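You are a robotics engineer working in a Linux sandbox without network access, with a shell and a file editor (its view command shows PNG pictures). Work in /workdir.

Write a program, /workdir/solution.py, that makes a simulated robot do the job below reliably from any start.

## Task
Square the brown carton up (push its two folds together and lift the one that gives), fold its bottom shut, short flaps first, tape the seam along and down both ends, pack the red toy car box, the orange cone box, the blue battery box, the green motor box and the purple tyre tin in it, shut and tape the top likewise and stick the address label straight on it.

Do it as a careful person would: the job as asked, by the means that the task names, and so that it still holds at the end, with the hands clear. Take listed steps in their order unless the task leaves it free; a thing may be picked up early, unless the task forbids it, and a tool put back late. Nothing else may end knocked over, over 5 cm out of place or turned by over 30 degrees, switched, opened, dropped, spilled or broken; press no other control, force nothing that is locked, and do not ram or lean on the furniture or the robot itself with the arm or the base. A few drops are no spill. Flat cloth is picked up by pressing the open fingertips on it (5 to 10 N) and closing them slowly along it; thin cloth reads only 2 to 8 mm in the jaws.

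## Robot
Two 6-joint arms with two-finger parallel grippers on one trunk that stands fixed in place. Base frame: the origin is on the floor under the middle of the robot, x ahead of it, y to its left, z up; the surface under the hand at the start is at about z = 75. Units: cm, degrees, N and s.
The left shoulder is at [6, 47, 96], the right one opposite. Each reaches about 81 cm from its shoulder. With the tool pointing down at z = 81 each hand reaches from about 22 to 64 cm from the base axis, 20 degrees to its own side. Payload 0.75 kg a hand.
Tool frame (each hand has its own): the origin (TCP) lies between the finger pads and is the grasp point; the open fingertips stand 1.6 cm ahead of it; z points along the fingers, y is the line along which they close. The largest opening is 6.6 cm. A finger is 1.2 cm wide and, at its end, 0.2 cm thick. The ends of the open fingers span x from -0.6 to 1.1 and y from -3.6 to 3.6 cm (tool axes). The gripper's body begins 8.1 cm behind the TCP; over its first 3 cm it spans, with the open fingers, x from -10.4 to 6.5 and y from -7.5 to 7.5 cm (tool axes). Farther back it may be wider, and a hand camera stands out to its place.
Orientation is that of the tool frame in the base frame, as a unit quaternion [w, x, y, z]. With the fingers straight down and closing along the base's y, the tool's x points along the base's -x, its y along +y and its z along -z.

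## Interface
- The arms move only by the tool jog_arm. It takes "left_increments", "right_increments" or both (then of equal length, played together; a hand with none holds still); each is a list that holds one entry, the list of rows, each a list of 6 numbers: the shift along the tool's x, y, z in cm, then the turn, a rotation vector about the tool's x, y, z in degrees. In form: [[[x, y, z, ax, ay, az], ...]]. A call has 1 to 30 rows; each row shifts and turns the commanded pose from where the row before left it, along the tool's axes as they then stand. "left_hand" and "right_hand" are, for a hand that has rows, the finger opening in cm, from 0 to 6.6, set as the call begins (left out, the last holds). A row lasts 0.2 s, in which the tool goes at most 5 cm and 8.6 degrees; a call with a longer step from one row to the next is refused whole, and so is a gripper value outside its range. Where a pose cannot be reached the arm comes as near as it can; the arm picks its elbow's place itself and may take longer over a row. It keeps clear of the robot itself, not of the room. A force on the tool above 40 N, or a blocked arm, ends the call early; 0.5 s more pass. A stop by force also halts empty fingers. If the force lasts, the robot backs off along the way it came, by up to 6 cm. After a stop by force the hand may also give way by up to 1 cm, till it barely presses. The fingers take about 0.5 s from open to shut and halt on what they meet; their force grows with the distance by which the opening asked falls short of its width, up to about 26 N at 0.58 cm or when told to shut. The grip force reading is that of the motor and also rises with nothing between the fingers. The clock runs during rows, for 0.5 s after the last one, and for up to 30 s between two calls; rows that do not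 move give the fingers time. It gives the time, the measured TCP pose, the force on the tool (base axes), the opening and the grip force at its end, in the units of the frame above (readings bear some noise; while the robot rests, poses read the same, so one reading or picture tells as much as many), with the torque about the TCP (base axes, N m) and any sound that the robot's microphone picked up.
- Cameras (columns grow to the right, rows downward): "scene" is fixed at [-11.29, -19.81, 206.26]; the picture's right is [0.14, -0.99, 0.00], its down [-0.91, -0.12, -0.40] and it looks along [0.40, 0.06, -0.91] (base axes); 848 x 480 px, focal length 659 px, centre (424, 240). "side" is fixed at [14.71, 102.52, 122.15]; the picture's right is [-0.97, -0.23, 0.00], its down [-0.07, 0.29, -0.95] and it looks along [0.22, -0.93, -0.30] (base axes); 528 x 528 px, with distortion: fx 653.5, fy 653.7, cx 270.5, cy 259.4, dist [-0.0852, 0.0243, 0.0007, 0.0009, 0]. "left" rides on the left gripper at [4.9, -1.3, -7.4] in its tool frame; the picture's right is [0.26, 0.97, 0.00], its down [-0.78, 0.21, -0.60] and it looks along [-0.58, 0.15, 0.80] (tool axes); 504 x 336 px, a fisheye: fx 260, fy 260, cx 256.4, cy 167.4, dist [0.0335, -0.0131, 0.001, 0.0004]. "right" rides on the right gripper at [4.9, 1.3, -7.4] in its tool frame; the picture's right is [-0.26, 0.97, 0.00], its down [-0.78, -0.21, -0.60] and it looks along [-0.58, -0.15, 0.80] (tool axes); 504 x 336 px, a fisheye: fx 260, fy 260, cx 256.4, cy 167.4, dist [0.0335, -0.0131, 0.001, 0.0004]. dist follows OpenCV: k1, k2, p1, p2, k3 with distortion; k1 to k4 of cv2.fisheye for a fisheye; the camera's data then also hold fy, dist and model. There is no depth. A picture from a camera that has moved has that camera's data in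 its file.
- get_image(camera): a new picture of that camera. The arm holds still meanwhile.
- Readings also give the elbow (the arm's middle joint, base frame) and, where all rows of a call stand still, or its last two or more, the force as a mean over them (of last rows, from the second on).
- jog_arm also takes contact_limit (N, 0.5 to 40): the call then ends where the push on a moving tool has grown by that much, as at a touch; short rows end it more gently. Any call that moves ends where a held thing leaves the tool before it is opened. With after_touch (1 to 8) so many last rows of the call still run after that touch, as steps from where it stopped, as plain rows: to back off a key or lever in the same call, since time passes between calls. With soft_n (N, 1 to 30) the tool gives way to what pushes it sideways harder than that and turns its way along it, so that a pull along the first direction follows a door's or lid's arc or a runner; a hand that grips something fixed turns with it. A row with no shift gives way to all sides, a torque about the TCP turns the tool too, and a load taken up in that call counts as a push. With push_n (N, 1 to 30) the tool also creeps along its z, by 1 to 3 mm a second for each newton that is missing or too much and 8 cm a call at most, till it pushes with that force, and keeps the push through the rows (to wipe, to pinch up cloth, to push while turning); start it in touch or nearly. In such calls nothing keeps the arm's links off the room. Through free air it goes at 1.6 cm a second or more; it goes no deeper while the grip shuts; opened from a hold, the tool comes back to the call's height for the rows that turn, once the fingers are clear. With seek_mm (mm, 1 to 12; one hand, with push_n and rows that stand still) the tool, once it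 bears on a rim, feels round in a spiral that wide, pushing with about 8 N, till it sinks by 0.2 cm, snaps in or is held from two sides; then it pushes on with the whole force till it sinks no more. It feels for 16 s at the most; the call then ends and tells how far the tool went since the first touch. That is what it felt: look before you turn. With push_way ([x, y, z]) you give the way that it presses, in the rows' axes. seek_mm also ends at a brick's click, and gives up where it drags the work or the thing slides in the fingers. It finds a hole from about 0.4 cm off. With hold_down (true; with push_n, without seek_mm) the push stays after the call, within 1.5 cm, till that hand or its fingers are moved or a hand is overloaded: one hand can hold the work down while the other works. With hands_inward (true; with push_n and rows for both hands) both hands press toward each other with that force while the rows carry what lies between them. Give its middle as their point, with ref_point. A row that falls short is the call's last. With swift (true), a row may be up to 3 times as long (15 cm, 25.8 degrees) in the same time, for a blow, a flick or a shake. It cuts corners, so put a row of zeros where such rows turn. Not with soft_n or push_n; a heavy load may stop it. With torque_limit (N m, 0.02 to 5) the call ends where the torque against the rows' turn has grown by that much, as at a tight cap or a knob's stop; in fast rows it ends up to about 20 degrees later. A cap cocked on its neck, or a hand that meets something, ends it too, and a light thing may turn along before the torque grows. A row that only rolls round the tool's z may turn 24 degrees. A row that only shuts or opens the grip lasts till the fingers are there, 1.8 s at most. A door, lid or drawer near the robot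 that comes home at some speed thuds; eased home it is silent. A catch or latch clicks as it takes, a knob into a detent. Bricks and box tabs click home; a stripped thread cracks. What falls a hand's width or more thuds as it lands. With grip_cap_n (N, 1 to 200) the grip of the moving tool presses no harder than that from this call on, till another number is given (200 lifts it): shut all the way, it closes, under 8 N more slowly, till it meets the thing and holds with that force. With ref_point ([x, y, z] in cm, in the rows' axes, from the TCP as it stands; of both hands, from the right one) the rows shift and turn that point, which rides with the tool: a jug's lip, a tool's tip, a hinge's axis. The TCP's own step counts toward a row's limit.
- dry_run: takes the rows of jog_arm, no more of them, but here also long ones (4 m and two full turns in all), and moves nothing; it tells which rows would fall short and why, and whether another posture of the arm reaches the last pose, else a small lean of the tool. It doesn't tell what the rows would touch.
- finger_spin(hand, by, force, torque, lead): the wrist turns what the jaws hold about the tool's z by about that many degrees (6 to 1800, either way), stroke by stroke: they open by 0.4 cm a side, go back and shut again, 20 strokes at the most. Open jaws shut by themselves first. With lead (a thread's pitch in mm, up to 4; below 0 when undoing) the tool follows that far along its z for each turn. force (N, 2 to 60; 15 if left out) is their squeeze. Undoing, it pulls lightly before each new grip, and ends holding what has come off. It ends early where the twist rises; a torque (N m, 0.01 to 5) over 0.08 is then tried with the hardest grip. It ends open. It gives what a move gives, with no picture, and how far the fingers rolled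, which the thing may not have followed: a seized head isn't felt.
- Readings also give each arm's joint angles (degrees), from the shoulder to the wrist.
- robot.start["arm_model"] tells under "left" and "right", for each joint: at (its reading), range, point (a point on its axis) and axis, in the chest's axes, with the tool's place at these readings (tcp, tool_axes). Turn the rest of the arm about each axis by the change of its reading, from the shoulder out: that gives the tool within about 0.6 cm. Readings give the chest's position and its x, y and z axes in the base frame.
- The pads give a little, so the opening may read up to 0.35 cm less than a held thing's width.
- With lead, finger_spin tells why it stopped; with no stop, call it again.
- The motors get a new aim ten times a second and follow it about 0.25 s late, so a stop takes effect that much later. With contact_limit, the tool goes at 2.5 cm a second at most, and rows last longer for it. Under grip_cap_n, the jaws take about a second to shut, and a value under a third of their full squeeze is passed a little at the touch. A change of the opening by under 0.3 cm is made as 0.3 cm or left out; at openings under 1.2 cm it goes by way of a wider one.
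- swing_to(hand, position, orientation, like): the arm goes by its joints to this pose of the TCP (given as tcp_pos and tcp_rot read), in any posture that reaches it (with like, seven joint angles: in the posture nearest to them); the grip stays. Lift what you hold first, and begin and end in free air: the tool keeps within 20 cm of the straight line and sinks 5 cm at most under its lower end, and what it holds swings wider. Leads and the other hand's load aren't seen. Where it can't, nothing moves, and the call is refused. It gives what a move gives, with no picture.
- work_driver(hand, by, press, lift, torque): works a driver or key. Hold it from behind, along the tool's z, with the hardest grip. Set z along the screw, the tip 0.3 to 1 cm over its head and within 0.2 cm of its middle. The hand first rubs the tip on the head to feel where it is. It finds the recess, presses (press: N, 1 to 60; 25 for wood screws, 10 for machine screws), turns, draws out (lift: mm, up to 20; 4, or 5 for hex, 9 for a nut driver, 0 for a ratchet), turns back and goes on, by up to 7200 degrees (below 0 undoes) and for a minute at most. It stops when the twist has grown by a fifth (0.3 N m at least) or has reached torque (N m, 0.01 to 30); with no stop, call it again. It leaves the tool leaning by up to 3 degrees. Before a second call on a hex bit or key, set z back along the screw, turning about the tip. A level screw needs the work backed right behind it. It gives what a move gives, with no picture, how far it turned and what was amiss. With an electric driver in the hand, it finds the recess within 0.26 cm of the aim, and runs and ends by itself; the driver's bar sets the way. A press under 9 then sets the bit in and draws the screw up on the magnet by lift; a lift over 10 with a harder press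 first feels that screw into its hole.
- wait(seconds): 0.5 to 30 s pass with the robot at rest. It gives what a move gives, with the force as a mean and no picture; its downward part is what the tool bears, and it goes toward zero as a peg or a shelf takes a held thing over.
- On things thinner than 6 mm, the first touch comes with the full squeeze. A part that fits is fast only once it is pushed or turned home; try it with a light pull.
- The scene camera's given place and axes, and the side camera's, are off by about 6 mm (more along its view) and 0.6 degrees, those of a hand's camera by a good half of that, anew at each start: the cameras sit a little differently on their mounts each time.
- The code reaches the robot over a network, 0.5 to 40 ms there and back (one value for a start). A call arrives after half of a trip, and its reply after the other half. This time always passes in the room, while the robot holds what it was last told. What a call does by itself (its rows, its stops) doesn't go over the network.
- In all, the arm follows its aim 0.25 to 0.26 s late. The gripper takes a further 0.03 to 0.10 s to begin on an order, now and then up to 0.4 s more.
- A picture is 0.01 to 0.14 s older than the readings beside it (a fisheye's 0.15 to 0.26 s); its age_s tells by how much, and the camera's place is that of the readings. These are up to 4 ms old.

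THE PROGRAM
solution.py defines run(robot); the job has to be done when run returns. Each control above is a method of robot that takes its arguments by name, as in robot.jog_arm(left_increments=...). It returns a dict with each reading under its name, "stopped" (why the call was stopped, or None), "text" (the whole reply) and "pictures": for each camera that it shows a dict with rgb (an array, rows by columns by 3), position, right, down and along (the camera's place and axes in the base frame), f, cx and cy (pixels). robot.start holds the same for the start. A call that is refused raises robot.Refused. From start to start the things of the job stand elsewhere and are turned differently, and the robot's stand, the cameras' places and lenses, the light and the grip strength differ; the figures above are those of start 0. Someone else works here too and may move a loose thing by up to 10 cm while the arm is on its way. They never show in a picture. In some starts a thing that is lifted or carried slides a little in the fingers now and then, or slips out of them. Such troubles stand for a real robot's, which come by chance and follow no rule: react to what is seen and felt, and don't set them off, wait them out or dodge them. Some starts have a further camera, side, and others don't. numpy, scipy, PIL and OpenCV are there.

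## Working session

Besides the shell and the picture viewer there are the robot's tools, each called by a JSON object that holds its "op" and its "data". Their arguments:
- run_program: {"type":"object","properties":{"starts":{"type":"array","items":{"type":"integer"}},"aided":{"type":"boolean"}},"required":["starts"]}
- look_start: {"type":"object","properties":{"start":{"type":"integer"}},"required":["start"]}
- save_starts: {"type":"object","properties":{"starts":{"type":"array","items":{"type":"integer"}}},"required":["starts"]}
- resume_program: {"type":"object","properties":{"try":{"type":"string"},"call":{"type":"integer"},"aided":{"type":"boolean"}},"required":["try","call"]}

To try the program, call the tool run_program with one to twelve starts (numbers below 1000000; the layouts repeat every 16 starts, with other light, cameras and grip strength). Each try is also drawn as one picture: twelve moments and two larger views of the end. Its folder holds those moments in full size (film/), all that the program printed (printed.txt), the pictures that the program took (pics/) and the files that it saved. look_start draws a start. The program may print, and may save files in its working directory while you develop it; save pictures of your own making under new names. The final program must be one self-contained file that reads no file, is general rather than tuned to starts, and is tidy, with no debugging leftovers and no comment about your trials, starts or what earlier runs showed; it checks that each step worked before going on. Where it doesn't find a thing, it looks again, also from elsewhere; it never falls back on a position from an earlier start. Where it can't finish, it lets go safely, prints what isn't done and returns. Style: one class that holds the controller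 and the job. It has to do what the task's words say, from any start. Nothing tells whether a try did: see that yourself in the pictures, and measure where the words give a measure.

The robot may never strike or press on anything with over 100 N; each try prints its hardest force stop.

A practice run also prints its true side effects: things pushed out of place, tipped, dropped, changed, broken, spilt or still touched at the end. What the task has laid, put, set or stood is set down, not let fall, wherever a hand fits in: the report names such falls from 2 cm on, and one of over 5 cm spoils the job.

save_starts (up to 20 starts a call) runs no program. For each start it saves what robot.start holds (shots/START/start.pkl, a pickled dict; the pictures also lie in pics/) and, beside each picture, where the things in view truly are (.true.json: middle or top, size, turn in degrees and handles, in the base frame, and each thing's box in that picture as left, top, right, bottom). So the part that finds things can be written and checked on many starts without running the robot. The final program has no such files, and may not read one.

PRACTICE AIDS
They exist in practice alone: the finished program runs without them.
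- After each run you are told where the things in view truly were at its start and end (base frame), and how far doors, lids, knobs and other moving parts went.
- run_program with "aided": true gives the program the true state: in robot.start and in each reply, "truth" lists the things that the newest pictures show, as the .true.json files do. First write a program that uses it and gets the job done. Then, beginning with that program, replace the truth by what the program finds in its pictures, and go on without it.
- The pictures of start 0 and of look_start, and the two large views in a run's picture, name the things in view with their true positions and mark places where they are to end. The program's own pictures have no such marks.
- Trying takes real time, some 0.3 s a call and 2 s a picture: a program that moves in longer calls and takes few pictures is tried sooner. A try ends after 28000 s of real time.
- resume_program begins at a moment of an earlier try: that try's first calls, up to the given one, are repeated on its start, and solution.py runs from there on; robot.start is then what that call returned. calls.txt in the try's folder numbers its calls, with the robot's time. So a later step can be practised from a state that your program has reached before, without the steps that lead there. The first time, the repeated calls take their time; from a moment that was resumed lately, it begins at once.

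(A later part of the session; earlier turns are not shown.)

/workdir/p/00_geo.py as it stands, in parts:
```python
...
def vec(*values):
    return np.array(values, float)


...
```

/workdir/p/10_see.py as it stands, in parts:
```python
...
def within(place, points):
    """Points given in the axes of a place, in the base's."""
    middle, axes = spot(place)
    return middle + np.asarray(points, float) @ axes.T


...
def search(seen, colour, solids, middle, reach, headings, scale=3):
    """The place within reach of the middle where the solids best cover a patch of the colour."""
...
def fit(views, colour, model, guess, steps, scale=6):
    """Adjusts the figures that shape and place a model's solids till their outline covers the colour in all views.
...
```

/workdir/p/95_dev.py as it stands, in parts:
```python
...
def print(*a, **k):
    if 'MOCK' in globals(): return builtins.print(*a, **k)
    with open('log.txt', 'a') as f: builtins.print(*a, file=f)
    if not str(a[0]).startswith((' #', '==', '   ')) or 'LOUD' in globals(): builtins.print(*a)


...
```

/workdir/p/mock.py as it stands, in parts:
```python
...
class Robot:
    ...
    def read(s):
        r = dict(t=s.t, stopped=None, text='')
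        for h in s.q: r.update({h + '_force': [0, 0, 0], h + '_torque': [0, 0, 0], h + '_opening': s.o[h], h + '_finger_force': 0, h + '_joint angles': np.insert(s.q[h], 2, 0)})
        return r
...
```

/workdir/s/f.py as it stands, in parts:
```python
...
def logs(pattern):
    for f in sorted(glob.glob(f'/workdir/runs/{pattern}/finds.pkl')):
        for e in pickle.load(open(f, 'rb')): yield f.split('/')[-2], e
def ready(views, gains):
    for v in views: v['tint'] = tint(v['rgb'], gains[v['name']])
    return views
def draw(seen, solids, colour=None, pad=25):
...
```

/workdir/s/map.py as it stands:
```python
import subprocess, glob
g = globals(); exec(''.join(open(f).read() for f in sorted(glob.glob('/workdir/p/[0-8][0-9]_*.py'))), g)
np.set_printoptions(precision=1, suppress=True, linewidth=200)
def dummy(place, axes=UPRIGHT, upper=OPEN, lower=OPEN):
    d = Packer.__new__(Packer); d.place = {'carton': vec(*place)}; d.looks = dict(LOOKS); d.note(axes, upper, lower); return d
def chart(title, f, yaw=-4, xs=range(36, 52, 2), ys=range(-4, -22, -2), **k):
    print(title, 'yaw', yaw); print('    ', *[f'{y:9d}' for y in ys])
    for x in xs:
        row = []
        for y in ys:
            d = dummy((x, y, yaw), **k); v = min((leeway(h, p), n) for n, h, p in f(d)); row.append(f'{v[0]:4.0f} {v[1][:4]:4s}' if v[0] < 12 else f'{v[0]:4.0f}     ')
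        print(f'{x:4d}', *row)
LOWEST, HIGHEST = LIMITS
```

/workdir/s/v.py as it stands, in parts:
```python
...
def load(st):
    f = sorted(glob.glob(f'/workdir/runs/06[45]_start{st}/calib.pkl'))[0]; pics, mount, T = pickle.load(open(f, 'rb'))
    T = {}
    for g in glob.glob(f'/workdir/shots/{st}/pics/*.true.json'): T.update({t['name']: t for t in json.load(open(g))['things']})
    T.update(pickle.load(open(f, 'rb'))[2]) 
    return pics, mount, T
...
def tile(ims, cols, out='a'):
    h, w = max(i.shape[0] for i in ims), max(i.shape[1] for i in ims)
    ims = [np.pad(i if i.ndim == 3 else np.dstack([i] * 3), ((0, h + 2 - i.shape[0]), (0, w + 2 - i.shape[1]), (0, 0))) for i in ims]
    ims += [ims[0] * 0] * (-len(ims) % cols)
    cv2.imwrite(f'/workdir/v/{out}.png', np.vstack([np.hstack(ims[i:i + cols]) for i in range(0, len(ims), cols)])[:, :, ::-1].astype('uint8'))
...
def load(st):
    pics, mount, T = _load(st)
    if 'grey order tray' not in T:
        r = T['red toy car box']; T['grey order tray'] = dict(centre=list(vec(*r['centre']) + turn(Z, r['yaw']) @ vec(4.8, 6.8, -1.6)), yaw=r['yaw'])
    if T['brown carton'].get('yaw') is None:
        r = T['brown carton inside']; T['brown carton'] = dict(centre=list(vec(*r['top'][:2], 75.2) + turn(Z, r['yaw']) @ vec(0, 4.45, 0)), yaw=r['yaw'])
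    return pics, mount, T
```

```bash
cd /workdir && cat s/f.py s/g8.py s/g6.py s/g7.py; python - <<'E'
import pickle
L=pickle.load(open('runs/089_start0/finds.pkl','rb'))
for i,e in enumerate(L):
    if e[0]=='carton': print(i,e[0],e[1])
E
```

```text
import pickle, time
exec(open('/workdir/s/map.py').read())
exec(open('/workdir/s/v.py').read().split("def bright")[1].join(["def bright", ""]).split("TOP =")[0])
def logs(pattern):
    for f in sorted(glob.glob(f'/workdir/runs/{pattern}/finds.pkl')):
        for e in pickle.load(open(f, 'rb')): yield f.split('/')[-2], e
def ready(views, gains):
    for v in views: v['tint'] = tint(v['rgb'], gains[v['name']])
    return views
def draw(seen, solids, colour=None, pad=25):
    im = bright(seen['rgb']) if colour is None else np.dstack([((likeness(seen, colour) + 1) * 127).astype('uint8')] * 3)
    P = pixel(seen, np.vstack(solids)); lo = np.maximum(P.min(0) - pad, 0).astype(int); hi = np.minimum(P.max(0) + pad, im.shape[1::-1]).astype(int)
    k = 330 / max(hi - lo); im = cv2.resize(np.ascontiguousarray(im[lo[1]:hi[1], lo[0]:hi[0]]), None, fx=k, fy=k, interpolation=cv2.INTER_CUBIC)
    for s in solids:
        if len(s) == 4: s = np.vstack([np.linspace(s[i], s[j], 8) for i, j in ((0, 1), (1, 3), (3, 2), (2, 0))]); p = pixel(seen, s)
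        else: p = cv2.convexHull(pixel(seen, s).astype('float32'))[:, 0]
        cv2.polylines(im, [np.round(((p - lo + .5) * k - .5) * 8).astype('int32')], True, (0, 255, 255), 1, cv2.LINE_AA, 3)
    return im
exec(open('/workdir/s/f.py').read())
import sys
ims=[]
for spec in sys.argv[2:]:
    run,i=spec.split(':'); es=[e for r,e in logs(run) if e[0]==sys.argv[1]]; name,place,looks,views,gains,T=es[int(i)]; ready(views,gains)
    for v in views:
        for c in (None,looks[0]): ims.append(cv2.resize(draw(v,[within(place,p) for p in looks[1]],c),None,fx=.7,fy=.7,interpolation=cv2.INTER_AREA))
    print(run,{k:np.round(g,2) for k,g in gains.items()})
tile(ims,6)
exec(open('/workdir/s/f.py').read())
import sys
ims=[cv2.putText(bright(e[2]['rgb']).copy(),e[1],(3,14),0,.5,(0,255,255)) for run,e in logs(sys.argv[1]) if e[0]=='say' and e[2]['name']==sys.argv[2]]
ims=[ims[int(i)] for i in sys.argv[3:]] or ims
tile(ims,3)
exec(open('/workdir/s/f.py').read())
import sys
x0,y0,x1,y1=map(int,sys.argv[3].split(',')); k=float(sys.argv[4])
ims=[cv2.putText(cv2.resize(bright(e[2]['rgb'])[y0:y1,x0:x1],None,fx=k,fy=k,interpolation=cv2.INTER_CUBIC),e[1],(3,14),0,.5,(0,255,255)) for run,e in logs(sys.argv[1]) if e[0]=='say' and e[2]['name']==sys.argv[2]]
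ims=[ims[int(i)] for i in sys.argv[5:]] or ims
tile(ims,max(1,1400//ims[0].shape[1]))
1 carton [ 42.69392438 -26.69996647   5.2203    ]
3 carton [ 42.24328732 -24.9205828   -1.05448545]
9 carton [ 42.6375928  -17.12899887  -1.90832862]
12 carton [ 41.55214556 -16.38579321  -6.84404276]
22 carton [ 39.84732294 -20.22399662  -9.63931145]
24 carton [ 41.18714038 -14.17191607 -16.52474217]
34 carton [ 40.64029984 -14.71156959 -13.62121994]
37 carton [ 40.83402616 -14.71101294 -13.7256789 ]
42 carton [ 41.05024334 -14.86222992 -11.77568269]
58 carton [ 40.93984872 -14.8236105  -13.14442784]
63 carton [ 40.93851682 -14.82560253 -13.25759029]
67 carton [ 37.95147063 -18.64391714 -88.11841766]
68 carton [  33.57900774  -15.91711205 -179.08377431]
69 carton [  36.46780966  -13.04479517 -266.52529529]
71 carton [  33.88935006  -10.45912108 -215.12375905]
72 carton [  35.39990105   -9.0466754  -265.64330552]
```

```bash
cd /workdir && python s/g8.py carton 089_start0:11 089_start1:7 2>&1 | tail -3; python - <<'E'
import pickle,glob
for f in sorted(glob.glob('runs/089_start0/state_*.pkl')):
    s=pickle.load(open(f,'rb')); print(f,s['index'],s['place']['carton'],s.get('attitude'))
E
```

```text
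089_start0 {'scene': array([1.1, 1. , 1. ]), 'left': array([1.1, 1. , 1. ]), 'right': array([1., 1., 1.])}
089_start1 {'scene': array([1. , 1. , 1.1]), 'left': array([1. , 1. , 1.1]), 'right': array([1. , 1. , 1.1])}
runs/089_start0/state_101.pkl 2 [ 40.84375    -16.10519805  -5.        ] [[ 1.00000000e+00 -2.22044605e-16 -4.93038066e-32]
 [ 2.22044605e-16  1.00000000e+00  2.22044605e-16]
 [ 0.00000000e+00 -2.22044605e-16  1.00000000e+00]]
runs/089_start0/state_191.pkl 3 [ 40.84094875 -14.81564694 -12.92715085] [[1. 0. 0.]
 [0. 1. 0.]
 [0. 0. 1.]]
runs/089_start0/state_291.pkl 4 [ 40.96918214 -14.90424578 -12.18372836] [[1. 0. 0.]
 [0. 1. 0.]
 [0. 0. 1.]]
runs/089_start0/state_312.pkl 5 [ 40.97961425 -14.86577278  -0.        ] [[ 2.22044605e-16  0.00000000e+00 -1.00000000e+00]
 [ 0.00000000e+00  1.00000000e+00  0.00000000e+00]
 [ 1.00000000e+00  0.00000000e+00  2.22044605e-16]]
runs/089_start0/state_45.pkl 0 [ 42.63792202 -26.8798867    4.71710657] None
runs/089_start0/state_84.pkl 1 [ 42.39619464 -16.61325607  -1.05448545] [[ 0. -0. -1.]
 [ 1. -0. -0.]
 [ 0. -1. -0.]]
```

View /workdir/v/a.png

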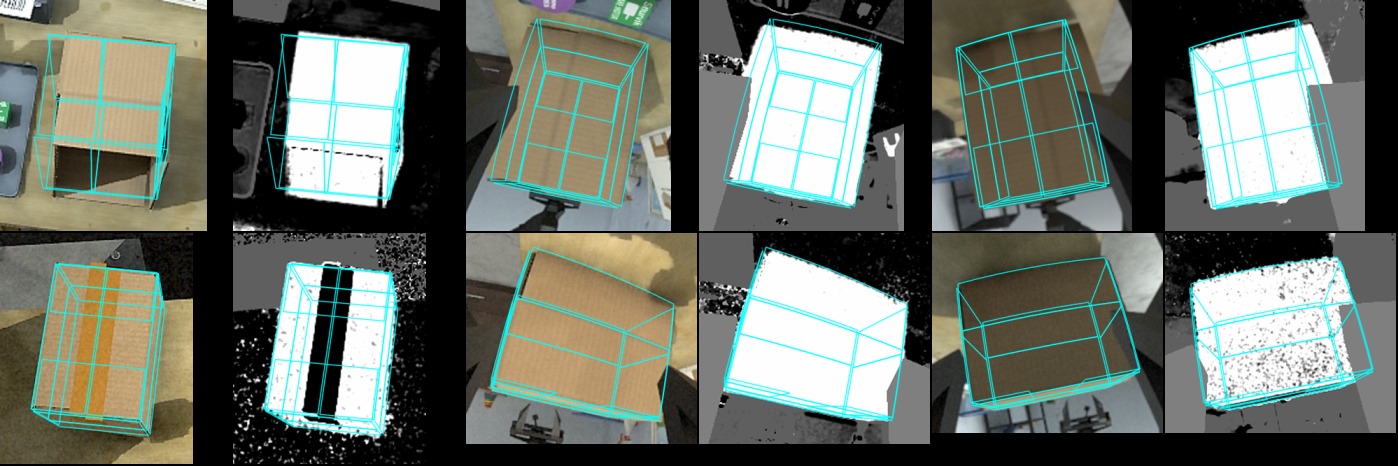

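```bash
cd /workdir && cat > s/t1.py <<'E'
exec(open('/workdir/s/f.py').read())
import sys
es=[e for r,e in logs(sys.argv[1]) if e[0]=='carton']
name,place,looks,views,gains,T=es[int(sys.argv[2])]; ready(views,gains)
around=vec(*map(float,sys.argv[3].split(',')))
colour,solids=looks
print(np.vstack(solids).min(0),np.vstack(solids).max(0))
for seen in views:
    g=search(seen,colour,solids,around,12,around[2]+np.linspace(-20,20,7))
    print(seen['name'],g,fit(views,colour,lambda at:[within(at,p) for p in solids],g,vec(.5,.5,4)))
print(fit(views,colour,lambda at:[within(at,p) for p in solids],around,vec(.5,.5,4)))
ims=[draw(v,[within(around,p) for p in solids]) for v in views]; tile(ims,3)
E
python s/t1.py 089_start0 11 41,-14.9,0; cat s/map.py | head -20
```

```text
[-12.8  -7.8   0. ] [ 5.1  7.8 22.6]
scene [ 41.  -16.2   0. ] (array([ 41. , -15.8,   0.8]), np.float64(1381.1229218883334), np.float32(0.9840729))
left [ 41.  -25.9 -20. ] (array([ 38. , -18.6, -87.9]), np.float64(1397.4909111883856), np.float32(0.97787124))
right [43.  -2.9 20. ] (array([ 40.9, -15.9,   0.2]), np.float64(1343.3510700238064), np.float32(0.9810089))
(array([ 41. , -15.8,   0.7]), np.float64(1379.3131483470804), np.float32(0.98320997))
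import subprocess, glob
g = globals(); exec(''.join(open(f).read() for f in sorted(glob.glob('/workdir/p/[0-8][0-9]_*.py'))), g)
np.set_printoptions(precision=1, suppress=True, linewidth=200)
def dummy(place, axes=UPRIGHT, upper=OPEN, lower=OPEN):
    d = Packer.__new__(Packer); d.place = {'carton': vec(*place)}; d.looks = dict(LOOKS); d.note(axes, upper, lower); return d
def chart(title, f, yaw=-4, xs=range(36, 52, 2), ys=range(-4, -22, -2), **k):
    print(title, 'yaw', yaw); print('    ', *[f'{y:9d}' for y in ys])
    for x in xs:
        row = []
        for y in ys:
            d = dummy((x, y, yaw), **k); v = min((leeway(h, p), n) for n, h, p in f(d)); row.append(f'{v[0]:4.0f} {v[1][:4]:4s}' if v[0] < 12 else f'{v[0]:4.0f}     ')
        print(f'{x:4d}', *row)
LOWEST, HIGHEST = LIMITS
```

View /workdir/v/a.png

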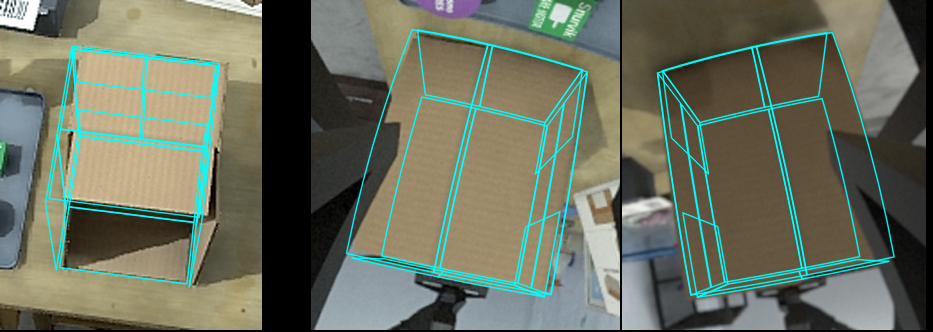

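```bash
cd /workdir && for s in 2 7; do echo "--- $s"; s/l 089_start$s 999 175 | grep -v "^ #.* tape " | grep -B7 -A3 "^While taping" | cut -c1-175 | head -48; done
```

```text
--- 2
 #234 sighted [-0.7 -0.7 42.6] 0.851396 l[-0.2 0.2 -0.4] r[-0.1 -0.3 0.2] C[40.8, -4.5, 87.6] 170.0 fb=87 lw=88 rw=88 roller[7.8 0.3 5.2] lean [12.9 2.1] swing 43.8 off[0.5 -0
 #237 sighted [0. 0.6 44.9] 0.8727039 l[-0.2 0.2 -0.4] r[0. 0.1 0.] C[40.8, -4.5, 87.6] 170.0 fb=87 lw=88 rw=88 roller[8.8 1.2 4.9] lean [13.9 0.9] swing 43.3 off[-0.1 0.2 0.7
 #240 sighted [0. 0.7 47.4] 0.85524744 l[-0.2 0.2 -0.4] r[0.1 0 0.1] C[40.8, -4.5, 87.6] 170.0 fb=87 lw=88 rw=88 roller[8.8 0.7 4.9] lean [13.6 -0.9] swing 44.0 off[-0.4 0.1 0
 #245 felt -0.91 l[-0.2 0.2 -0.4] r[-0.3 0. 0.5] C[40.8, -4.5, 87.6] 170.0 fb=87 lw=88 rw=88 roller[8.7 0.1 2.4] lean [13.9 -2.8] swing 44.0 off[0.2 0.4 -0.3]
 #248 sighted [0.3 0.7 49.4] 0.8914186 l[-0.2 0.2 -0.4] r[-0.2 0 0.3] C[40.8, -4.4, 87.6] 170.0 fb=87 lw=88 rw=88 roller[8.7 -0.1 3.9] lean [14. -3.3] swing 43.6 off[-0.4 0.2 
 #251 sighted [0.4 1.4 54.5] 0.7898754 l[-0.2 0.2 -0.5] r[0.1 -0.2 0.] C[40.8, -4.4, 87.6] 170.0 fb=87 lw=88 rw=88 roller[8.7 -1.1 3.6] lean [13.2 -6.] swing 43.3 off[-1.5 0.1
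 #254 sighted [0.4 2.5 74.5] 0.47953627 l[-0.2 0.2 -0.5] r[0 0.1 -0.] C[40.8, -4.4, 87.6] 170.0 fb=87 lw=88 rw=88 roller[8.6 -2.3 3.9] lean [13.7 -11.] swing 43.6 off[-3.5 0.3
While taping its bottom: the right hand cannot reach [47. -8. 115.]
 #262 laid l[0.2 0.1 -1.2] r[-0.1 0.2 0.] C[37.6, -1.5, 87.6] 175.0 bb=53 lb=89 lw=87 roller[23. -26. -14.5] lean [72.7 17.3] swing -0.1 off[-19.5 -2.6 -1.1]
 #272 found carton [36.6 -9.5 -7.1] 3.8 C[37.6, -1.5, 87.6] 175.0 bb=53 fb=50 ft=2 rb=89
 #272 square [36.6 -9.5 -5.9 87.2] 1419.25 0.9872747 l[0.1 0.1 0.1] r[0.1 -0.1 0.2] 
--
 #342 near wall [0.1, 0.71, 0.09] 2.19 l[0.1 0.1 -0.5] r[0.4 -0.1 0.1] C[37.5, -1.6, 87.6] 175.0 bb=53 lw=87 rw=87 roller[-12.8 0.7 -0.4] lean [57.1 3.] swing 44.7 off[1.1 -0.
 #344 near foot [0.04, 0.65, -0.21] 2.19 l[0.1 0.1 -0.5] r[0.6 -0.2 0.2] C[37.5, -1.6, 87.6] 175.0 bb=53 lw=87 rw=87 roller[-12.8 0.7 -5.] lean [56.1 2.9] swing 45.0 off[1.3 -
 #348 taped l[0.2 -0.1 0.] r[-0.2 0 -0.] C[37.5, -1.6, 87.6] 175.0 bb=53 fb=53 lb=89 lw=87 rb=89 rw=87 roller[-4.7 -20.8 10.3] lean [-33.6 27.] swing 44.3 off[1.4 -1.5 0.4]
 #353 laid l[0.4 0 0.6] r[-0.2 -0.2 0.1] C[37.5, -1.6, 87.6] 175.0 bb=53 fb=53 lb=89 lw=87 rb=89 rw=87 roller[23.6 -31. -14.5] lean [77.8 12.2] swing -0.6 off[-19.2 -2.8 -1.2]
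 #362 found carton [36.6 -9.6 -7.] 0.2 C[37.5, -1.6, 87.6] 175.0 bb=53 fb=53
 #362 square [36.6 -9.6 -5.9 87.1] 1462.41 0.98725224 l[0 0.1 0.1] r[-0.2 -0.1 -0.] 
 STOP 369 stopped in row 20 (right hand): the force on the tool passed
While taping its bottom: an arm was stopped on its way
 #380 found carton [14. -11.4 49.2] 22.6 C[8.1, -7.1, 94.6] -41.0 t87 bb=42 rt=1
 #380 square [13.3 -10.8 43.2 95.] 405.97 0.96649677 l[0.1 0.2 -0.7] r[0. 0.2 -0.1] 
 #382 confirm 14.35 351.77 l[0. 0. 0.4] r[0.3 0.1 0.2] 
While taping its bottom: the carton has been moved
While taping its bottom: an arm was stopped on its way
While taping its bottom: an arm was stopped on its way
FAIL taping its bottom 397
--- 7
 #197 near edge l[-0.1 0.3 -0.6] r[0. -0.3 0.1] C[42.6, -4.6, 87.6] 165.0 ft=1 lw=88 rw=88 roller[-9.6 0.1 2.] lean [12.7 0.8] swing 41.8 off[0.2 0.4 0.4]
 #205 sighted [0.3 -0.7 40.1] 0.7686093 l[0 0.3 -0.6] r[0. -0.1 0.2] C[42.6, -4.6, 87.6] 165.0 ft=1 lw=88 rw=88 roller[-14.1 0.8 4.1] lean [58.9 1.8] swing 42.8 off[1. -0.2 1.
 #208 sighted [0. -0.2 39.5] 0.7712149 l[0 0.3 -0.6] r[0.1 0.1 0.] C[42.6, -4.6, 87.6] 165.0 ft=1 lw=88 rw=88 roller[-14.6 1.3 3.9] lean [58.8 2.3] swing 42.6 off[1.1 -0.1 1.]
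 #212 near wall [0.27, 0.85, 0.27] 2.18 l[0 0.3 -0.6] r[0.3 -0.2 -0.1] C[42.6, -4.6, 87.6] 165.0 ft=1 lw=88 rw=88 roller[-12.7 1.4 -0.8] lean [56.9 3.4] swing 43.2 off[1.3 -1.
 #214 near foot [0.15, 0.79, -0.08] 2.21 l[-0.1 0.3 -0.7] r[0.4 -0.1 0.2] C[42.6, -4.6, 87.6] 165.0 ft=1 lw=88 rw=88 roller[-12.6 1.5 -5.] lean [56.9 3.4] swing 43.2 off[1.4 -
 #218 taped l[-0.1 0 -0.5] r[-0.1 0 0.] C[42.6, -4.6, 87.6] 165.0 lw=88 rw=88 roller[-6.8 -20.1 9.] lean [-37.1 19.] swing 46.7 off[1.3 -0.7 1.9]
 STOP 221 stopped in row 6 (right hand): the held thing left the tool;
While taping its bottom: an arm was stopped on its way
 #232 found carton [40. -12.2 -14.7] 0.3 C[42.6, -4.6, 87.6] 165.0 bt=1 ft=1
 #232 square [40. -12.3 -14.3 87.8] 1403.45 0.99364895 l[0.3 0.1 -0.] r[0.1 -0.4 0.] 
 #235 confirm 0.12 0.41 l[0.1 -0.1 0.5] r[0.1 0.1 -0.] 
--
 #758 square [39.9 -12.4 -13.2 90.4] 1333.05 0.9880717 l[0. -0.1 0.1] r[-0.1 0.1 -0.1] 
 #761 confirm 0.05 0.11 l[0.2 -0.1 0.4] r[0.1 0.2 0.1] 
 #762 closed l[0 0 -0.] r[0.1 -0.3 -0.3] C[42.0, -4.7, 80.2] -14.0 bt=90 ft=88 lt=90 lw=89 rt=90 rw=89 
 #765 held l[-0.1 0.1 -0.3] r[0 -0.2 -0.] C[42.0, -4.7, 80.2] -14.0 bt=90 ft=87 lt=90 lw=89 rt=90 
 #776 lifted 2.18 l[-0.1 0.1 -0.3] r[0.1 0 0.1] C[42.0, -4.7, 80.2] -14.0 bt=90 ft=87 lt=90 lw=89 rt=90 roller[19.7 -35.8 -2.] lean [49. 5.4] swing 40.9 off[-0.8 -0.2 -0.2]
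 #778 found carton [40.1 -12.6 -13.5] 0.3 C[42.0, -4.7, 80.2] -14.0 bt=90 ft=87 lt=90 lw=89 rt=90
 STOP 779 stopped in row 14 (right hand): the held thing left the tool
While taping its top: an arm was stopped on its way
 #790 found carton [39.9 -12.3 -13.3] 0.4 C[41.8, -4.5, 80.2] -14.0 bt=61 ft=50 lt=88 rt=88
 #790 square [39.8 -12.2 -12.5 90.8] 1019.66 0.9997247 l[0.1 0 0.2] r[-0.5 0.1 0.] 
 #793 confirm 0.31 3.08 l[0.2 -0.3 0.5] r[0.3 -0.1 -0.] 
 #794 closed l[0 0.1 -0.1] r[0.2 -0.3 -0.3] C[41.8, -4.5, 80.2] -14.0 bt=90 ft=88 lt=90 lw=89 rt=90 rw=89 
 #797 held l[-0.1 0.2 -0.4] r[0.1 0. 0.] C[41.8, -4.5, 80.2] -14.0 bt=90 ft=87 lt=90 lw=89 rt=90 
While taping its top: the tape gun is not to be seen
 #813 found carton [39.3 -12. -13.9] 0.6 C[41.3, -4.2, 80.2] -14.0 bt=59 ft=50 lt=88 lw=89 rt=88
 #813 square [39.3 -12. -13.7 89.9] 1019.49 0.9978851 l[-0.1 -0.2 0.4] r[0.1 0.3 0.3] 
 #816 confirm 0.24 1.46 l[0.1 0.2 0.2] r[0.2 -0.1 -0.1] 
 #817 closed l[0 0.1 -0.1] r[-0.1 -0.2 -0.3] C[41.3, -4.2, 80.2] -14.0 bt=90 ft=88 lt=90 lw=89 rt=90 rw=89 
 #820 held l[0. 0.1 -0.3] r[-0.3 0.1 0.1] C[41.3, -4.2, 80.2] -14.0 bt=90 ft=87 lt=90 lw=89 rt=90 
While taping its top: the tape gun is not to be seen
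 #836 found carton [38.2 -11.3 -12.5] 1.3 C[40.2, -3.6, 80.2] -14.0 bt=57 ft=50 lt=88 lw=89 rt=88
 #836 square [38.2 -11.3 -12.9 90.5] 1022.06 0.9997425 l[0.4 -0.1 0.6] r[-0.5 0 0.1] 
 #839 confirm 0.22 1.24 l[-0.1 0.1 -0.] r[0.2 -0.2 -0.3] 
 #840 closed l[-0.1 0. -0.1] r[0 0. -0.3] C[40.2, -3.6, 80.2] -14.0 bt=90 ft=88 lt=90 lw=89 rt=90 rw=89 
 #843 held l[-0.1 0.2 -0.3] r[-0.1 0.3 0.3] C[40.2, -3.6, 80.2] -14.0 bt=90 ft=87 lt=90 lw=89 rt=90 
While taping its top: the tape gun is not to be seen
 #859 found carton [36.9 -10.7 -12.7] 1.4 C[39.0, -3.0, 80.2] -15.0 bt=56 ft=50 lt=88 lw=89 rt=88
 #859 square [36.9 -10.7 -13.2 90.8] 1016.08 0.9998192 l[0.1 -0.4 0.2] r[-0.3 0 0.2] 
 #862 confirm 0.34 3.66 l[0.2 0.1 0.4] r[0.3 -0.1 -0.2] 
 #863 closed l[-0.1 0.1 0.] r[-0.1 -0.2 -0.2] C[39.0, -3.0, 80.2] -14.0 bt=90 ft=88 lt=90 lw=89 rt=90 rw=89 
 #866 held l[-0.2 0.2 -0.4] r[-0.1 0.2 -0.1] C[39.0, -3.0, 80.2] -14.0 bt=90 ft=87 lt=90 lw=89 rt=90 
While taping its top: the tape gun is not to be seen
FAIL taping its top 871
```

```bash
cd /workdir && s/l 089_start7 999 220 | grep -v "^ #.* tape " | grep -n -E "lifted|laid|STOP|gun|While|==|SOUND" | cut -c1-230 | head -60; sed -n '219,232p;776,790p' runs/089_start7/calls.txt | cut -c1-200
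```

```text
1:== 0 finding the things #40 t=81
9:== 1 squaring the carton up #79 t=153
15:== 2 standing it up #97 t=188
32:== 3 folding its bottom shut #141 t=267
38: #166 lifted 2.18 l[0 0.2 -0.5] r[0.1 -0.1 0.1] C[42.6, -4.4, 87.6] 165.0 fb=87 lw=88 rw=88 roller[31.6 -29.3 -9.8] lean [48.2 2.3] swing 42.0 off[-0.3 -0.1 -0.1]
54: STOP 221 stopped in row 6 (right hand): the held thing left the tool;
55:While taping its bottom: an arm was stopped on its way
61: #250 lifted 2.18 l[-0.5 0.1 -0.6] r[-0.1 0 -0.3] C[42.6, -4.4, 87.6] 165.0 lw=88 rw=88 roller[18.3 -34. -11.4] lean [43.4 8.4] swing 45.4 off[-0.1 -0.2 1.2]
78: #309 laid l[0. 0. 0.3] r[-0.1 0 0.1] C[42.6, -4.4, 87.6] 166.0 lw=88 rw=88 roller[16.5 -34.8 -14.5] lean [77.7 12.3] swing -0.5 off[-19.9 -3. -1.1]
81:== 4 taping its bottom #326 t=572
88:== 5 tipping it #347 t=600
94:== 6 turning it over #364 t=630
106:== 7 packing the red box #429 t=706
116:While packing the orange box: the carton has been moved
125:== 8 packing the orange box #526 t=824
136:== 9 packing the blue box #579 t=886
147:== 10 packing the green box #638 t=957
158:== 11 packing the purple tin #697 t=1032
164:== 12 drawing it near #713 t=1056
179:== 13 folding its top shut #752 t=1129
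185: #776 lifted 2.18 l[-0.1 0.1 -0.3] r[0.1 0 0.1] C[42.0, -4.7, 80.2] -14.0 bt=90 ft=87 lt=90 lw=89 rt=90 roller[19.7 -35.8 -2.] lean [49. 5.4] swing 40.9 off[-0.8 -0.2 -0.2]
187: STOP 779 stopped in row 14 (right hand): the held thing left the tool
188:While taping its top: an arm was stopped on its way
194:While taping its top: the tape gun is not to be seen
200:While taping its top: the tape gun is not to be seen
206:While taping its top: the tape gun is not to be seen
212:While taping its top: the tape gun is not to be seen
219 391.9 s get_image
220 396.6 s jog_arm
221 398.8 s jog_arm
222 400.4 s wait
223 401.9 s jog_arm
224 403.4 s jog_arm
225 409.6 s jog_arm
226 410.8 s jog_arm
227 414.4 s jog_arm
228 414.4 s get_image
229 415.4 s wait
230 415.4 s get_image
231 416.4 s wait
232 416.4 s get_image
776 1176.5 s jog_arm
777 1176.5 s get_image
778 1176.6 s get_image
779 1180.4 s jog_arm
780 1181.9 s wait
781 1183.4 s jog_arm
782 1184.9 s jog_arm
783 1191.1 s jog_arm
784 1192.3 s jog_arm
785 1195.9 s jog_arm
786 1195.9 s get_image
787 1196.9 s wait
788 1196.9 s get_image
789 1198.0 s wait
790 1198.0 s get_image
```

View /workdir/runs/089_start7/film.png

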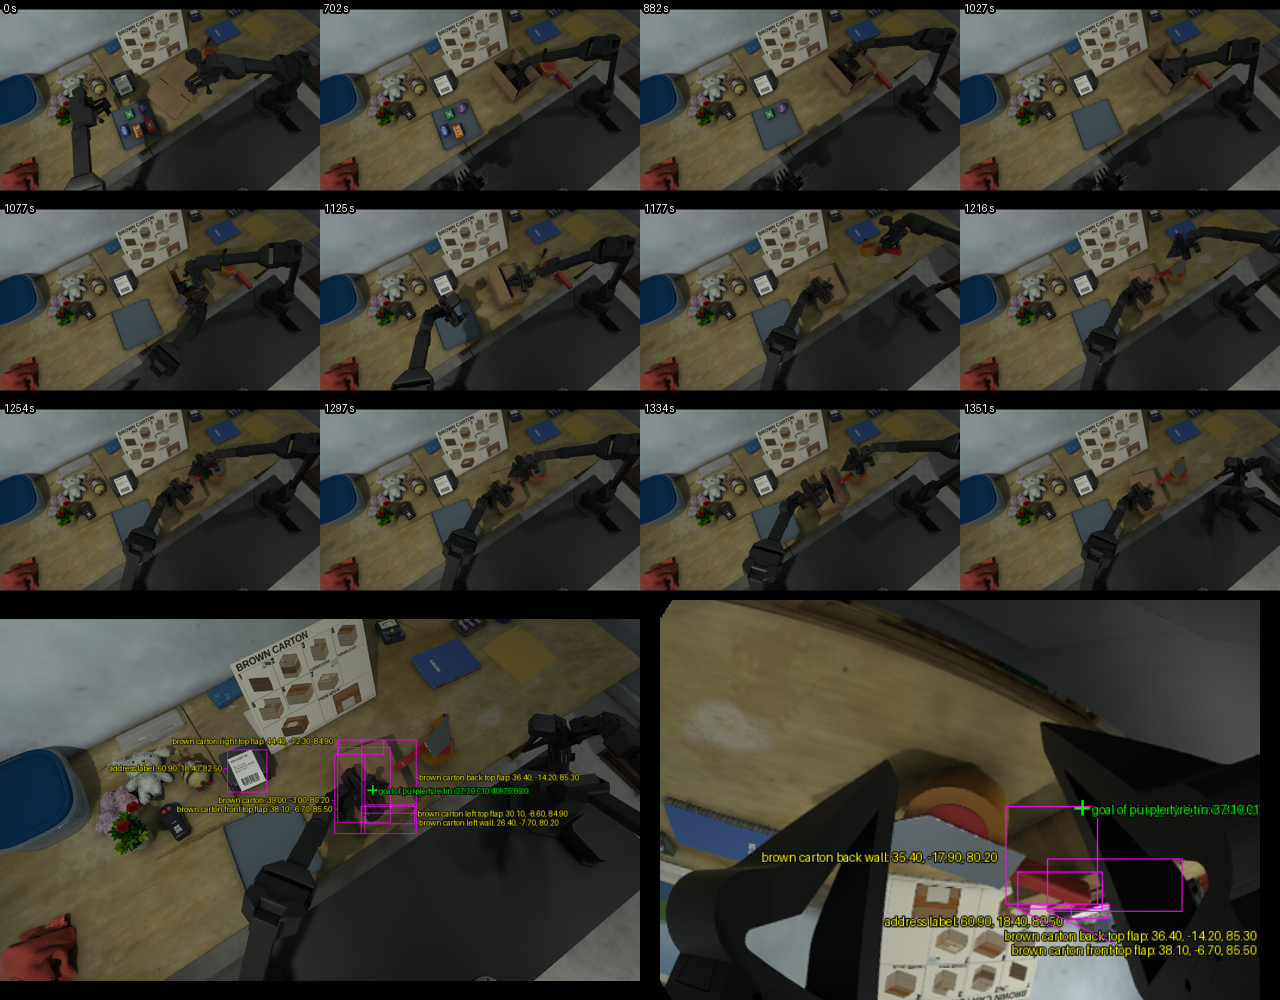

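```bash
cd /workdir && for s in 4 5 6 7; do echo "--- $s"; s/l 089_start$s 999 140 | sed -n '/== 6 turn/,/== 12/p' | grep -v -E " square |found (green|purple|blue|orange|red)" | sed -E 's/ l\[[^]]*\]//; s/ (lw|rw|lb|rb|bb|fb)=[0-9]+//g'; done | cut -c1-130 | head -150
```

```text
--- 4
== 6 turning it over #298 t=540
 #308 gripped red box left 75 3.82 r[0.2 0.1 -0.1] C[38.8, -11.6, 80.2] 0.0 
 #321 down red box 3.82 4.7 r[0.2 0.1 -0.1] C[38.8, -11.6, 80.2] 0.0 
 #330 found carton [38.9 -19.2 1.3] 0.3 C[38.8, -11.6, 80.2] 0.0
 #339 gripped red box right 61 3.82 r[0.1 0.2 -0.] C[38.6, -11.7, 80.2] 1.0 ft=1 
 STOP 342 stopped in row 8 (right hand): the held thing left the tool;
While packing the red box: an arm was stopped on its way
 #357 gripped red box left 75 3.43 r[0. -0.1 -0.] C[38.6, -11.7, 80.2] 1.0 ft=1 
 #370 down red box 3.43 4.7 r[0. -0.1 -0.1] C[38.6, -11.7, 80.2] 1.0 ft=1 
 #379 found carton [38.8 -19.3 1.4] 0.1 C[38.6, -11.7, 80.2] 1.0 ft=1
 #388 gripped red box right 61 3.43 r[0.2 0.3 0.] C[38.6, -11.7, 80.2] 1.0 ft=1 
 #392 confirm 0.09 0.4 r[0.1 -0.1 -0.7] 
 #402 down red box 3.43 4.7 r[0.2 0.3 0.7] C[38.6, -11.7, 80.2] 1.0 
 #409 shoved r[0. -0.2 -0.9] C[43.8, -12.0, 80.3] -2.0 ft=-3 
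== 7 packing the red box #412 t=678
 #422 gripped orange box left 75 4.02 r[0 0.2 0.] C[42.9, -11.9, 80.2] -2.0 bt=-1 
 #435 down orange box 4.02 4.7 r[0 0.2 0.] C[42.9, -11.9, 80.2] -2.0 ft=-2 
 #444 found carton [42.8 -19.8 -1.1] 4.0 C[42.9, -11.9, 80.2] -2.0 bt=-1 ft=-2
 #452 gripped orange box right 61 5.97 r[0.4 -0.5 1.2] C[43.4, -14.2, 78.2] 0.0 t38 bt=10 ft=-8 
While packing the orange box: the orange box is not between the fingers
 #468 gripped orange box left 61 4.02 r[-0.1 -0.1 0.3] C[41.6, -17.1, 80.2] 2.0 lt=-1 
 #481 down orange box 4.02 4.7 r[-0.1 -0.1 0.3] C[41.6, -17.1, 80.2] 2.0 lt=-1 
 #490 found carton [42. -25. 3.9] 5.4 C[41.6, -17.1, 80.2] 2.0 bt=1 lt=-1
 #499 gripped orange box right 61 4.02 r[0 0.3 -0.1] C[41.6, -17.1, 80.2] 2.0 lt=-1 
 #503 confirm 0.11 0.52 r[-0.1 0. 0.2] 
 #513 down orange box 4.02 3.52 r[0.1 0.4 1.1] C[41.6, -17.2, 80.2] 2.0 lt=-1 
== 8 packing the orange box #517 t=802
 #527 gripped blue box left 61 3.0 r[-0.1 -0.1 -0.3] C[41.6, -17.2, 80.2] 2.0 bt=-2 lt=-1 
 #540 down blue box 3.0 4.7 r[-0.1 -0.1 -0.3] C[41.6, -17.2, 80.2] 2.0 lt=-1 
 #549 found carton [42.1 -24.9 3.6] 0.0 C[41.6, -17.2, 80.2] 2.0 bt=-2 lt=-1
 #558 gripped blue box right 61 3.0 r[0. 0.1 -0.] C[41.6, -17.2, 80.2] 2.0 lt=-1 
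 #562 confirm 0.06 0.09 r[0. 0 -0.1] 
 #566 down blue box 3.0 0.42 r[0.1 0.1 1.2] C[41.7, -17.1, 80.2] 2.0 bt=-2 
== 9 packing the blue box #570 t=867
 #580 gripped green box left 75 3.43 r[-0.2 -0.1 -0.] C[41.7, -17.1, 80.2] 2.0 bt=-2 lt=-1 
 #593 down green box 3.43 4.7 r[-0.2 -0.2 -0.] C[41.7, -17.1, 80.2] 2.0 lt=-1 
 #602 found carton [42.1 -24.9 3.4] 0.1 C[41.7, -17.1, 80.2] 2.0 bt=-2 lt=-1
 #611 gripped green box right 61 3.43 r[0 0.3 -0.1] C[41.7, -17.1, 80.2] 2.0 lt=-1 
 #615 confirm 0.06 0.12 r[0 -0.2 -0.] 
 #624 down green box 3.43 3.06 r[0.3 -0.1 1.] C[41.7, -17.1, 80.2] 2.0 
== 10 packing the green box #628 t=940
 #638 gripped purple tin left 61 4.72 r[-0.1 -0.2 0.] C[41.7, -17.1, 80.2] 2.0 ft=-1 lt=-1 
 #651 down purple tin 4.72 4.7 r[-0.1 -0.3 0.] C[41.7, -17.1, 80.2] 2.0 ft=-1 lt=-1 
 #660 found carton [42.1 -24.8 3.4] 0.2 C[41.7, -17.1, 80.2] 2.0 ft=-1 lt=-1
 #669 gripped purple tin right 61 4.76 r[0.2 0.2 0.1] C[41.7, -17.1, 80.2] 2.0 ft=-1 lt=-1 
 #673 confirm 0.07 0.14 r[0 0. 0.1] 
 #683 down purple tin 4.76 3.79 r[0.3 -0.1 0.8] C[41.7, -17.2, 80.3] 2.0 lt=-1 
== 11 packing the purple tin #687 t=1018
 #694 found carton [42.1 -24.7 3.2] 0.3 C[41.7, -17.1, 80.2] 2.0 ft=-2 lt=-1
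 #696 confirm 0.03 0.14 r[-0.1 0 0.1] 
 #698 taken 0.23 r[0. -0.1 -0.] C[41.7, -17.2, 80.3] 2.0 ft=-1 lt=-1 
 #700 carried 0.23 r[0.1 -0.1 -0.] C[41.6, -4.6, 80.2] -5.0 ft=-1 lt=-1 
== 12 drawing it near #703 t=1043
--- 5
== 6 turning it over #303 t=531
 #313 gripped red box left 61 3.85 r[0.2 -0.1 0.2] C[38.5, -16.7, 80.2] 0.0 
 #326 down red box 3.85 4.7 r[0.2 -0.1 0.1] C[38.5, -16.7, 80.2] 0.0 ft=1 
 #335 found carton [38.5 -24.6 1.3] 0.5 C[38.5, -16.7, 80.2] 0.0 ft=1
 #344 gripped red box right 61 3.85 r[0.1 0.1 0.1] C[38.4, -16.8, 80.2] 1.0 
 #348 confirm 0.15 0.86 r[-0.2 -0.1 -0.5] 
 #358 down red box 3.85 4.7 r[0.1 0.1 0.8] C[38.4, -16.8, 80.2] 1.0 
 #365 shoved r[0 0.3 0.7] C[41.4, -16.8, 80.2] 2.0 
== 7 packing the red box #368 t=614
 #378 gripped orange box left 61 4.03 r[0.1 0.1 -0.] C[41.3, -16.9, 80.2] 2.0 bt=-2 
 #391 down orange box 4.03 4.7 r[0.1 0.1 -0.1] C[41.3, -16.9, 80.2] 2.0 ft=2 
 #400 found carton [41.6 -24.7 2.7] 3.0 C[41.3, -16.9, 80.2] 2.0 bt=-2 ft=2
 STOP 407 stopped in row 3 (right hand): the force on the tool passed 
While packing the orange box: an arm was stopped on its way
 #422 gripped orange box right 75 4.03 r[0.1 0.3 0.] C[41.2, -14.9, 80.2] -12.0 
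 #435 down orange box 4.03 4.7 r[0.1 0.2 0.4] C[41.2, -14.9, 80.2] -12.0 
 #444 found carton [39.6 -22.9 -10.] 2.8 C[41.2, -14.9, 80.2] -12.0 bt=-1
 STOP 452 stopped in row 5 (right hand): the force on the tool passed 
While packing the orange box: an arm was stopped on its way
 #467 gripped orange box left 61 4.11 r[0 0 -0.1] C[41.3, -18.1, 76.6] 0.0 t17 bt=-1 ft=-14 
 #480 down orange box 4.08 4.7 r[0 0 -0.2] C[41.1, -23.9, 80.2] 0.0 ft=-14 
 #489 found carton [41.1 -31.9 1.3] 9.3 C[41.1, -23.9, 80.2] 0.0 bt=-1
 #502 gripped orange box right 61 4.03 r[0.2 -0.1 -0.1] C[41.1, -23.9, 80.2] 0.0 ft=-14 
 #506 confirm 0.1 0.24 r[-0.1 0. -0.1] 
 #516 down orange box 4.03 4.7 r[0.1 0.1 0.3] C[41.0, -24.1, 80.3] 0.0 ft=-14 
== 8 packing the orange box #520 t=786
 #530 gripped blue box left 61 3.02 r[-0.1 -0.4 -0.] C[40.8, -24.3, 80.2] 1.0 ft=-14 
 #543 down blue box 3.02 4.7 r[0 -0.4 -0.1] C[40.8, -24.3, 80.2] 1.0 ft=-14 
 #552 found carton [41. -32.2 1.9] 0.5 C[40.8, -24.3, 80.2] 1.0 bt=-2 ft=-14
 #561 gripped blue box right 61 3.02 r[0.1 0.1 0.2] C[40.8, -24.3, 80.2] 1.0 ft=-14 
 #565 confirm 1.05 17.69 r[-0.2 -0.2 -0.4] 
 #569 down blue box 3.02 0.61 r[0.1 0.2 1.] C[41.2, -24.7, 80.2] 0.0 ft=-12 
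== 9 packing the blue box #573 t=849
 #583 gripped green box left 61 3.46 r[0.2 -0.2 0.1] C[41.2, -24.7, 80.2] 0.0 ft=-12 
 #596 down green box 3.46 4.7 r[0.1 -0.3 0.1] C[41.2, -24.7, 80.2] 0.0 ft=-12 
 #605 found carton [41.2 -32.7 0.7] 0.6 C[41.2, -24.7, 80.2] 0.0 bt=-1 ft=-12
 #614 gripped green box right 61 3.46 r[0. 0.2 0.] C[41.2, -24.7, 80.2] 0.0 ft=-12 
 #618 confirm 0.11 0.86 r[0 -0.1 -0.] 
 #628 down green box 3.46 3.31 r[0.2 -0.2 1.3] C[41.2, -24.8, 80.3] 0.0 
== 10 packing the green box #632 t=920
 #640 found carton [41.2 -32.6 0.8] 0.2 C[41.2, -24.7, 80.2] 0.0 ft=-12
 #649 gripped purple tin right 61 4.76 r[0.2 0.2 0.1] C[41.2, -24.7, 80.2] 0.0 ft=-12 
 #653 confirm 0.1 0.68 r[-0.2 -0.1 -0.1] 
 #663 down purple tin 4.76 4.7 r[0.1 -0.2 0.7] C[41.2, -24.8, 80.3] 0.0 bt=1 
== 11 packing the purple tin #667 t=970
 #674 found carton [41.2 -32.6 1.] 0.2 C[41.2, -24.7, 80.2] 0.0 ft=-12
 #676 confirm 0.16 2.11 r[0.2 -0.1 -0.] 
 #678 taken 0.26 r[0 -0.1 -0.1] C[41.2, -24.8, 80.3] 0.0 ft=-12 
 #680 carried 0.26 r[0.2 -0.3 -0.] C[41.7, -4.5, 80.2] -5.0 ft=-12 
== 12 drawing it near #683 t=998
--- 6
== 6 turning it over #278 t=486
 #288 gripped red box left 61 3.89 r[0.1 0.1 -0.] C[38.9, -11.8, 80.2] -1.0 
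 #301 down red box 3.89 4.7 r[0. 0.1 0.] C[38.9, -11.8, 80.2] -1.0 
 #310 found carton [39.1 -19.5 0.1] 0.3 C[38.9, -11.8, 80.2] -1.0
 #319 gripped red box right 61 3.87 r[-0.1 0.2 -0.] C[38.8, -11.9, 80.2] 0.0 
 #323 confirm 0.1 0.71 r[0.1 -0.2 -0.8] 
 #333 down red box 3.85 3.77 r[0.1 0.3 0.8] C[38.8, -11.9, 80.2] 0.0 
 #340 shoved r[0.2 0.6 0.8] C[42.5, -11.8, 80.2] 3.0 ft=-1 
== 7 packing the red box #343 t=567
 #353 gripped orange box left 61 4.11 r[0. 0.1 0.] C[42.4, -11.8, 80.2] 3.0 
 STOP 356 stopped in row 8 (left hand): the held thing left the tool; 
While packing the orange box: an arm was stopped on its way
 #369 found carton [43.1 -19.6 3.8] 4.0 C[42.4, -11.8, 80.2] 3.0 bt=-2 ft=1
 #378 gripped orange box right 61 4.06 r[0.1 0.1 0.] C[42.4, -11.8, 80.2] 3.0 ft=1 
 #382 confirm 0.06 0.13 r[-0.1 -0.1 -0.2] 
 #392 down orange box 4.06 3.47 r[0.3 0.4 1.1] C[42.4, -11.8, 80.2] 3.0 
== 8 packing the orange box #396 t=633
 #406 gripped blue box left 90 3.01 r[-0.1 0.1 -0.1] C[42.4, -11.9, 80.2] 3.0 
 #419 down blue box 3.01 4.7 r[-0.1 0. -0.1] C[42.4, -11.9, 80.2] 3.0 
 #428 found carton [43. -19.6 3.8] 0.1 C[42.4, -11.9, 80.2] 3.0 bt=-1
 #437 gripped blue box right 61 3.01 r[0.4 -0.1 0.9] C[42.2, -15.2, 78.2] -1.0 t37 bt=8 ft=-16 
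 #441 confirm 8.16 377.97 r[-0.1 -0.2 -0.4] 
While packing the blue box: the carton has been moved
 #455 down blue box 3.01 3.37 r[0. 0.3 1.2] C[42.0, -19.9, 80.2] -1.0 ft=-3 
 #467 found carton [42.1 -27.7 0.3] 0.2 C[42.0, -19.9, 80.2] -1.0 ft=-3
 #476 gripped blue box right 61 3.03 r[0.1 0.2 0.] C[42.0, -19.9, 80.2] -1.0 ft=-3 
 #480 confirm 0.12 0.55 r[-0.1 -0.1 0.1] 
 #485 down blue box 3.03 0.94 r[0.3 0.2 1.2] C[42.2, -19.8, 80.2] -1.0 ft=-3 
== 9 packing the blue box #489 t=741
 #499 gripped green box left 61 3.46 r[-0.1 -0.2 0.1] C[42.2, -19.8, 80.2] -1.0 ft=-3 
 #512 down green box 3.46 4.7 r[-0.1 -0.2 0.1] C[42.2, -19.8, 80.2] -1.0 ft=-3 
 #521 found carton [42.2 -27.6 0.3] 0.1 C[42.2, -19.8, 80.2] -1.0 ft=-3
 #530 gripped green box right 61 3.46 r[0 0.2 0.] C[42.2, -19.8, 80.2] -1.0 ft=-3 
 #534 confirm 0.17 1.04 r[0.1 -0.2 0.] 
 #543 down green box 3.46 3.06 r[0.3 -0.2 1.] C[42.2, -19.8, 80.3] -1.0 bt=1 
== 10 packing the green box #547 t=810
 #557 gripped purple tin left 61 4.77 r[-0.1 -0.1 -0.] C[42.2, -19.8, 80.2] -1.0 ft=-4 
 #570 down purple tin 4.77 4.7 r[-0.1 -0.1 -0.] C[42.2, -19.8, 80.2] -1.0 ft=-4 
 #579 found carton [42.2 -27.6 -0.1] 0.0 C[42.2, -19.8, 80.2] -1.0 ft=-4
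 #588 gripped purple tin right 61 4.77 r[0.1 0.1 0.] C[42.2, -19.8, 80.2] -1.0 ft=-4 
 #592 confirm 0.1 0.48 r[-0.2 -0.1 -0.] 
 #601 down purple tin 4.77 3.11 r[0.2 0.2 1.] C[42.2, -19.8, 80.2] -1.0 
== 11 packing the purple tin #605 t=884
 #612 found carton [42.8 -27.5 0.1] 0.6 C[42.8, -19.7, 80.2] -1.0 ft=-4
```

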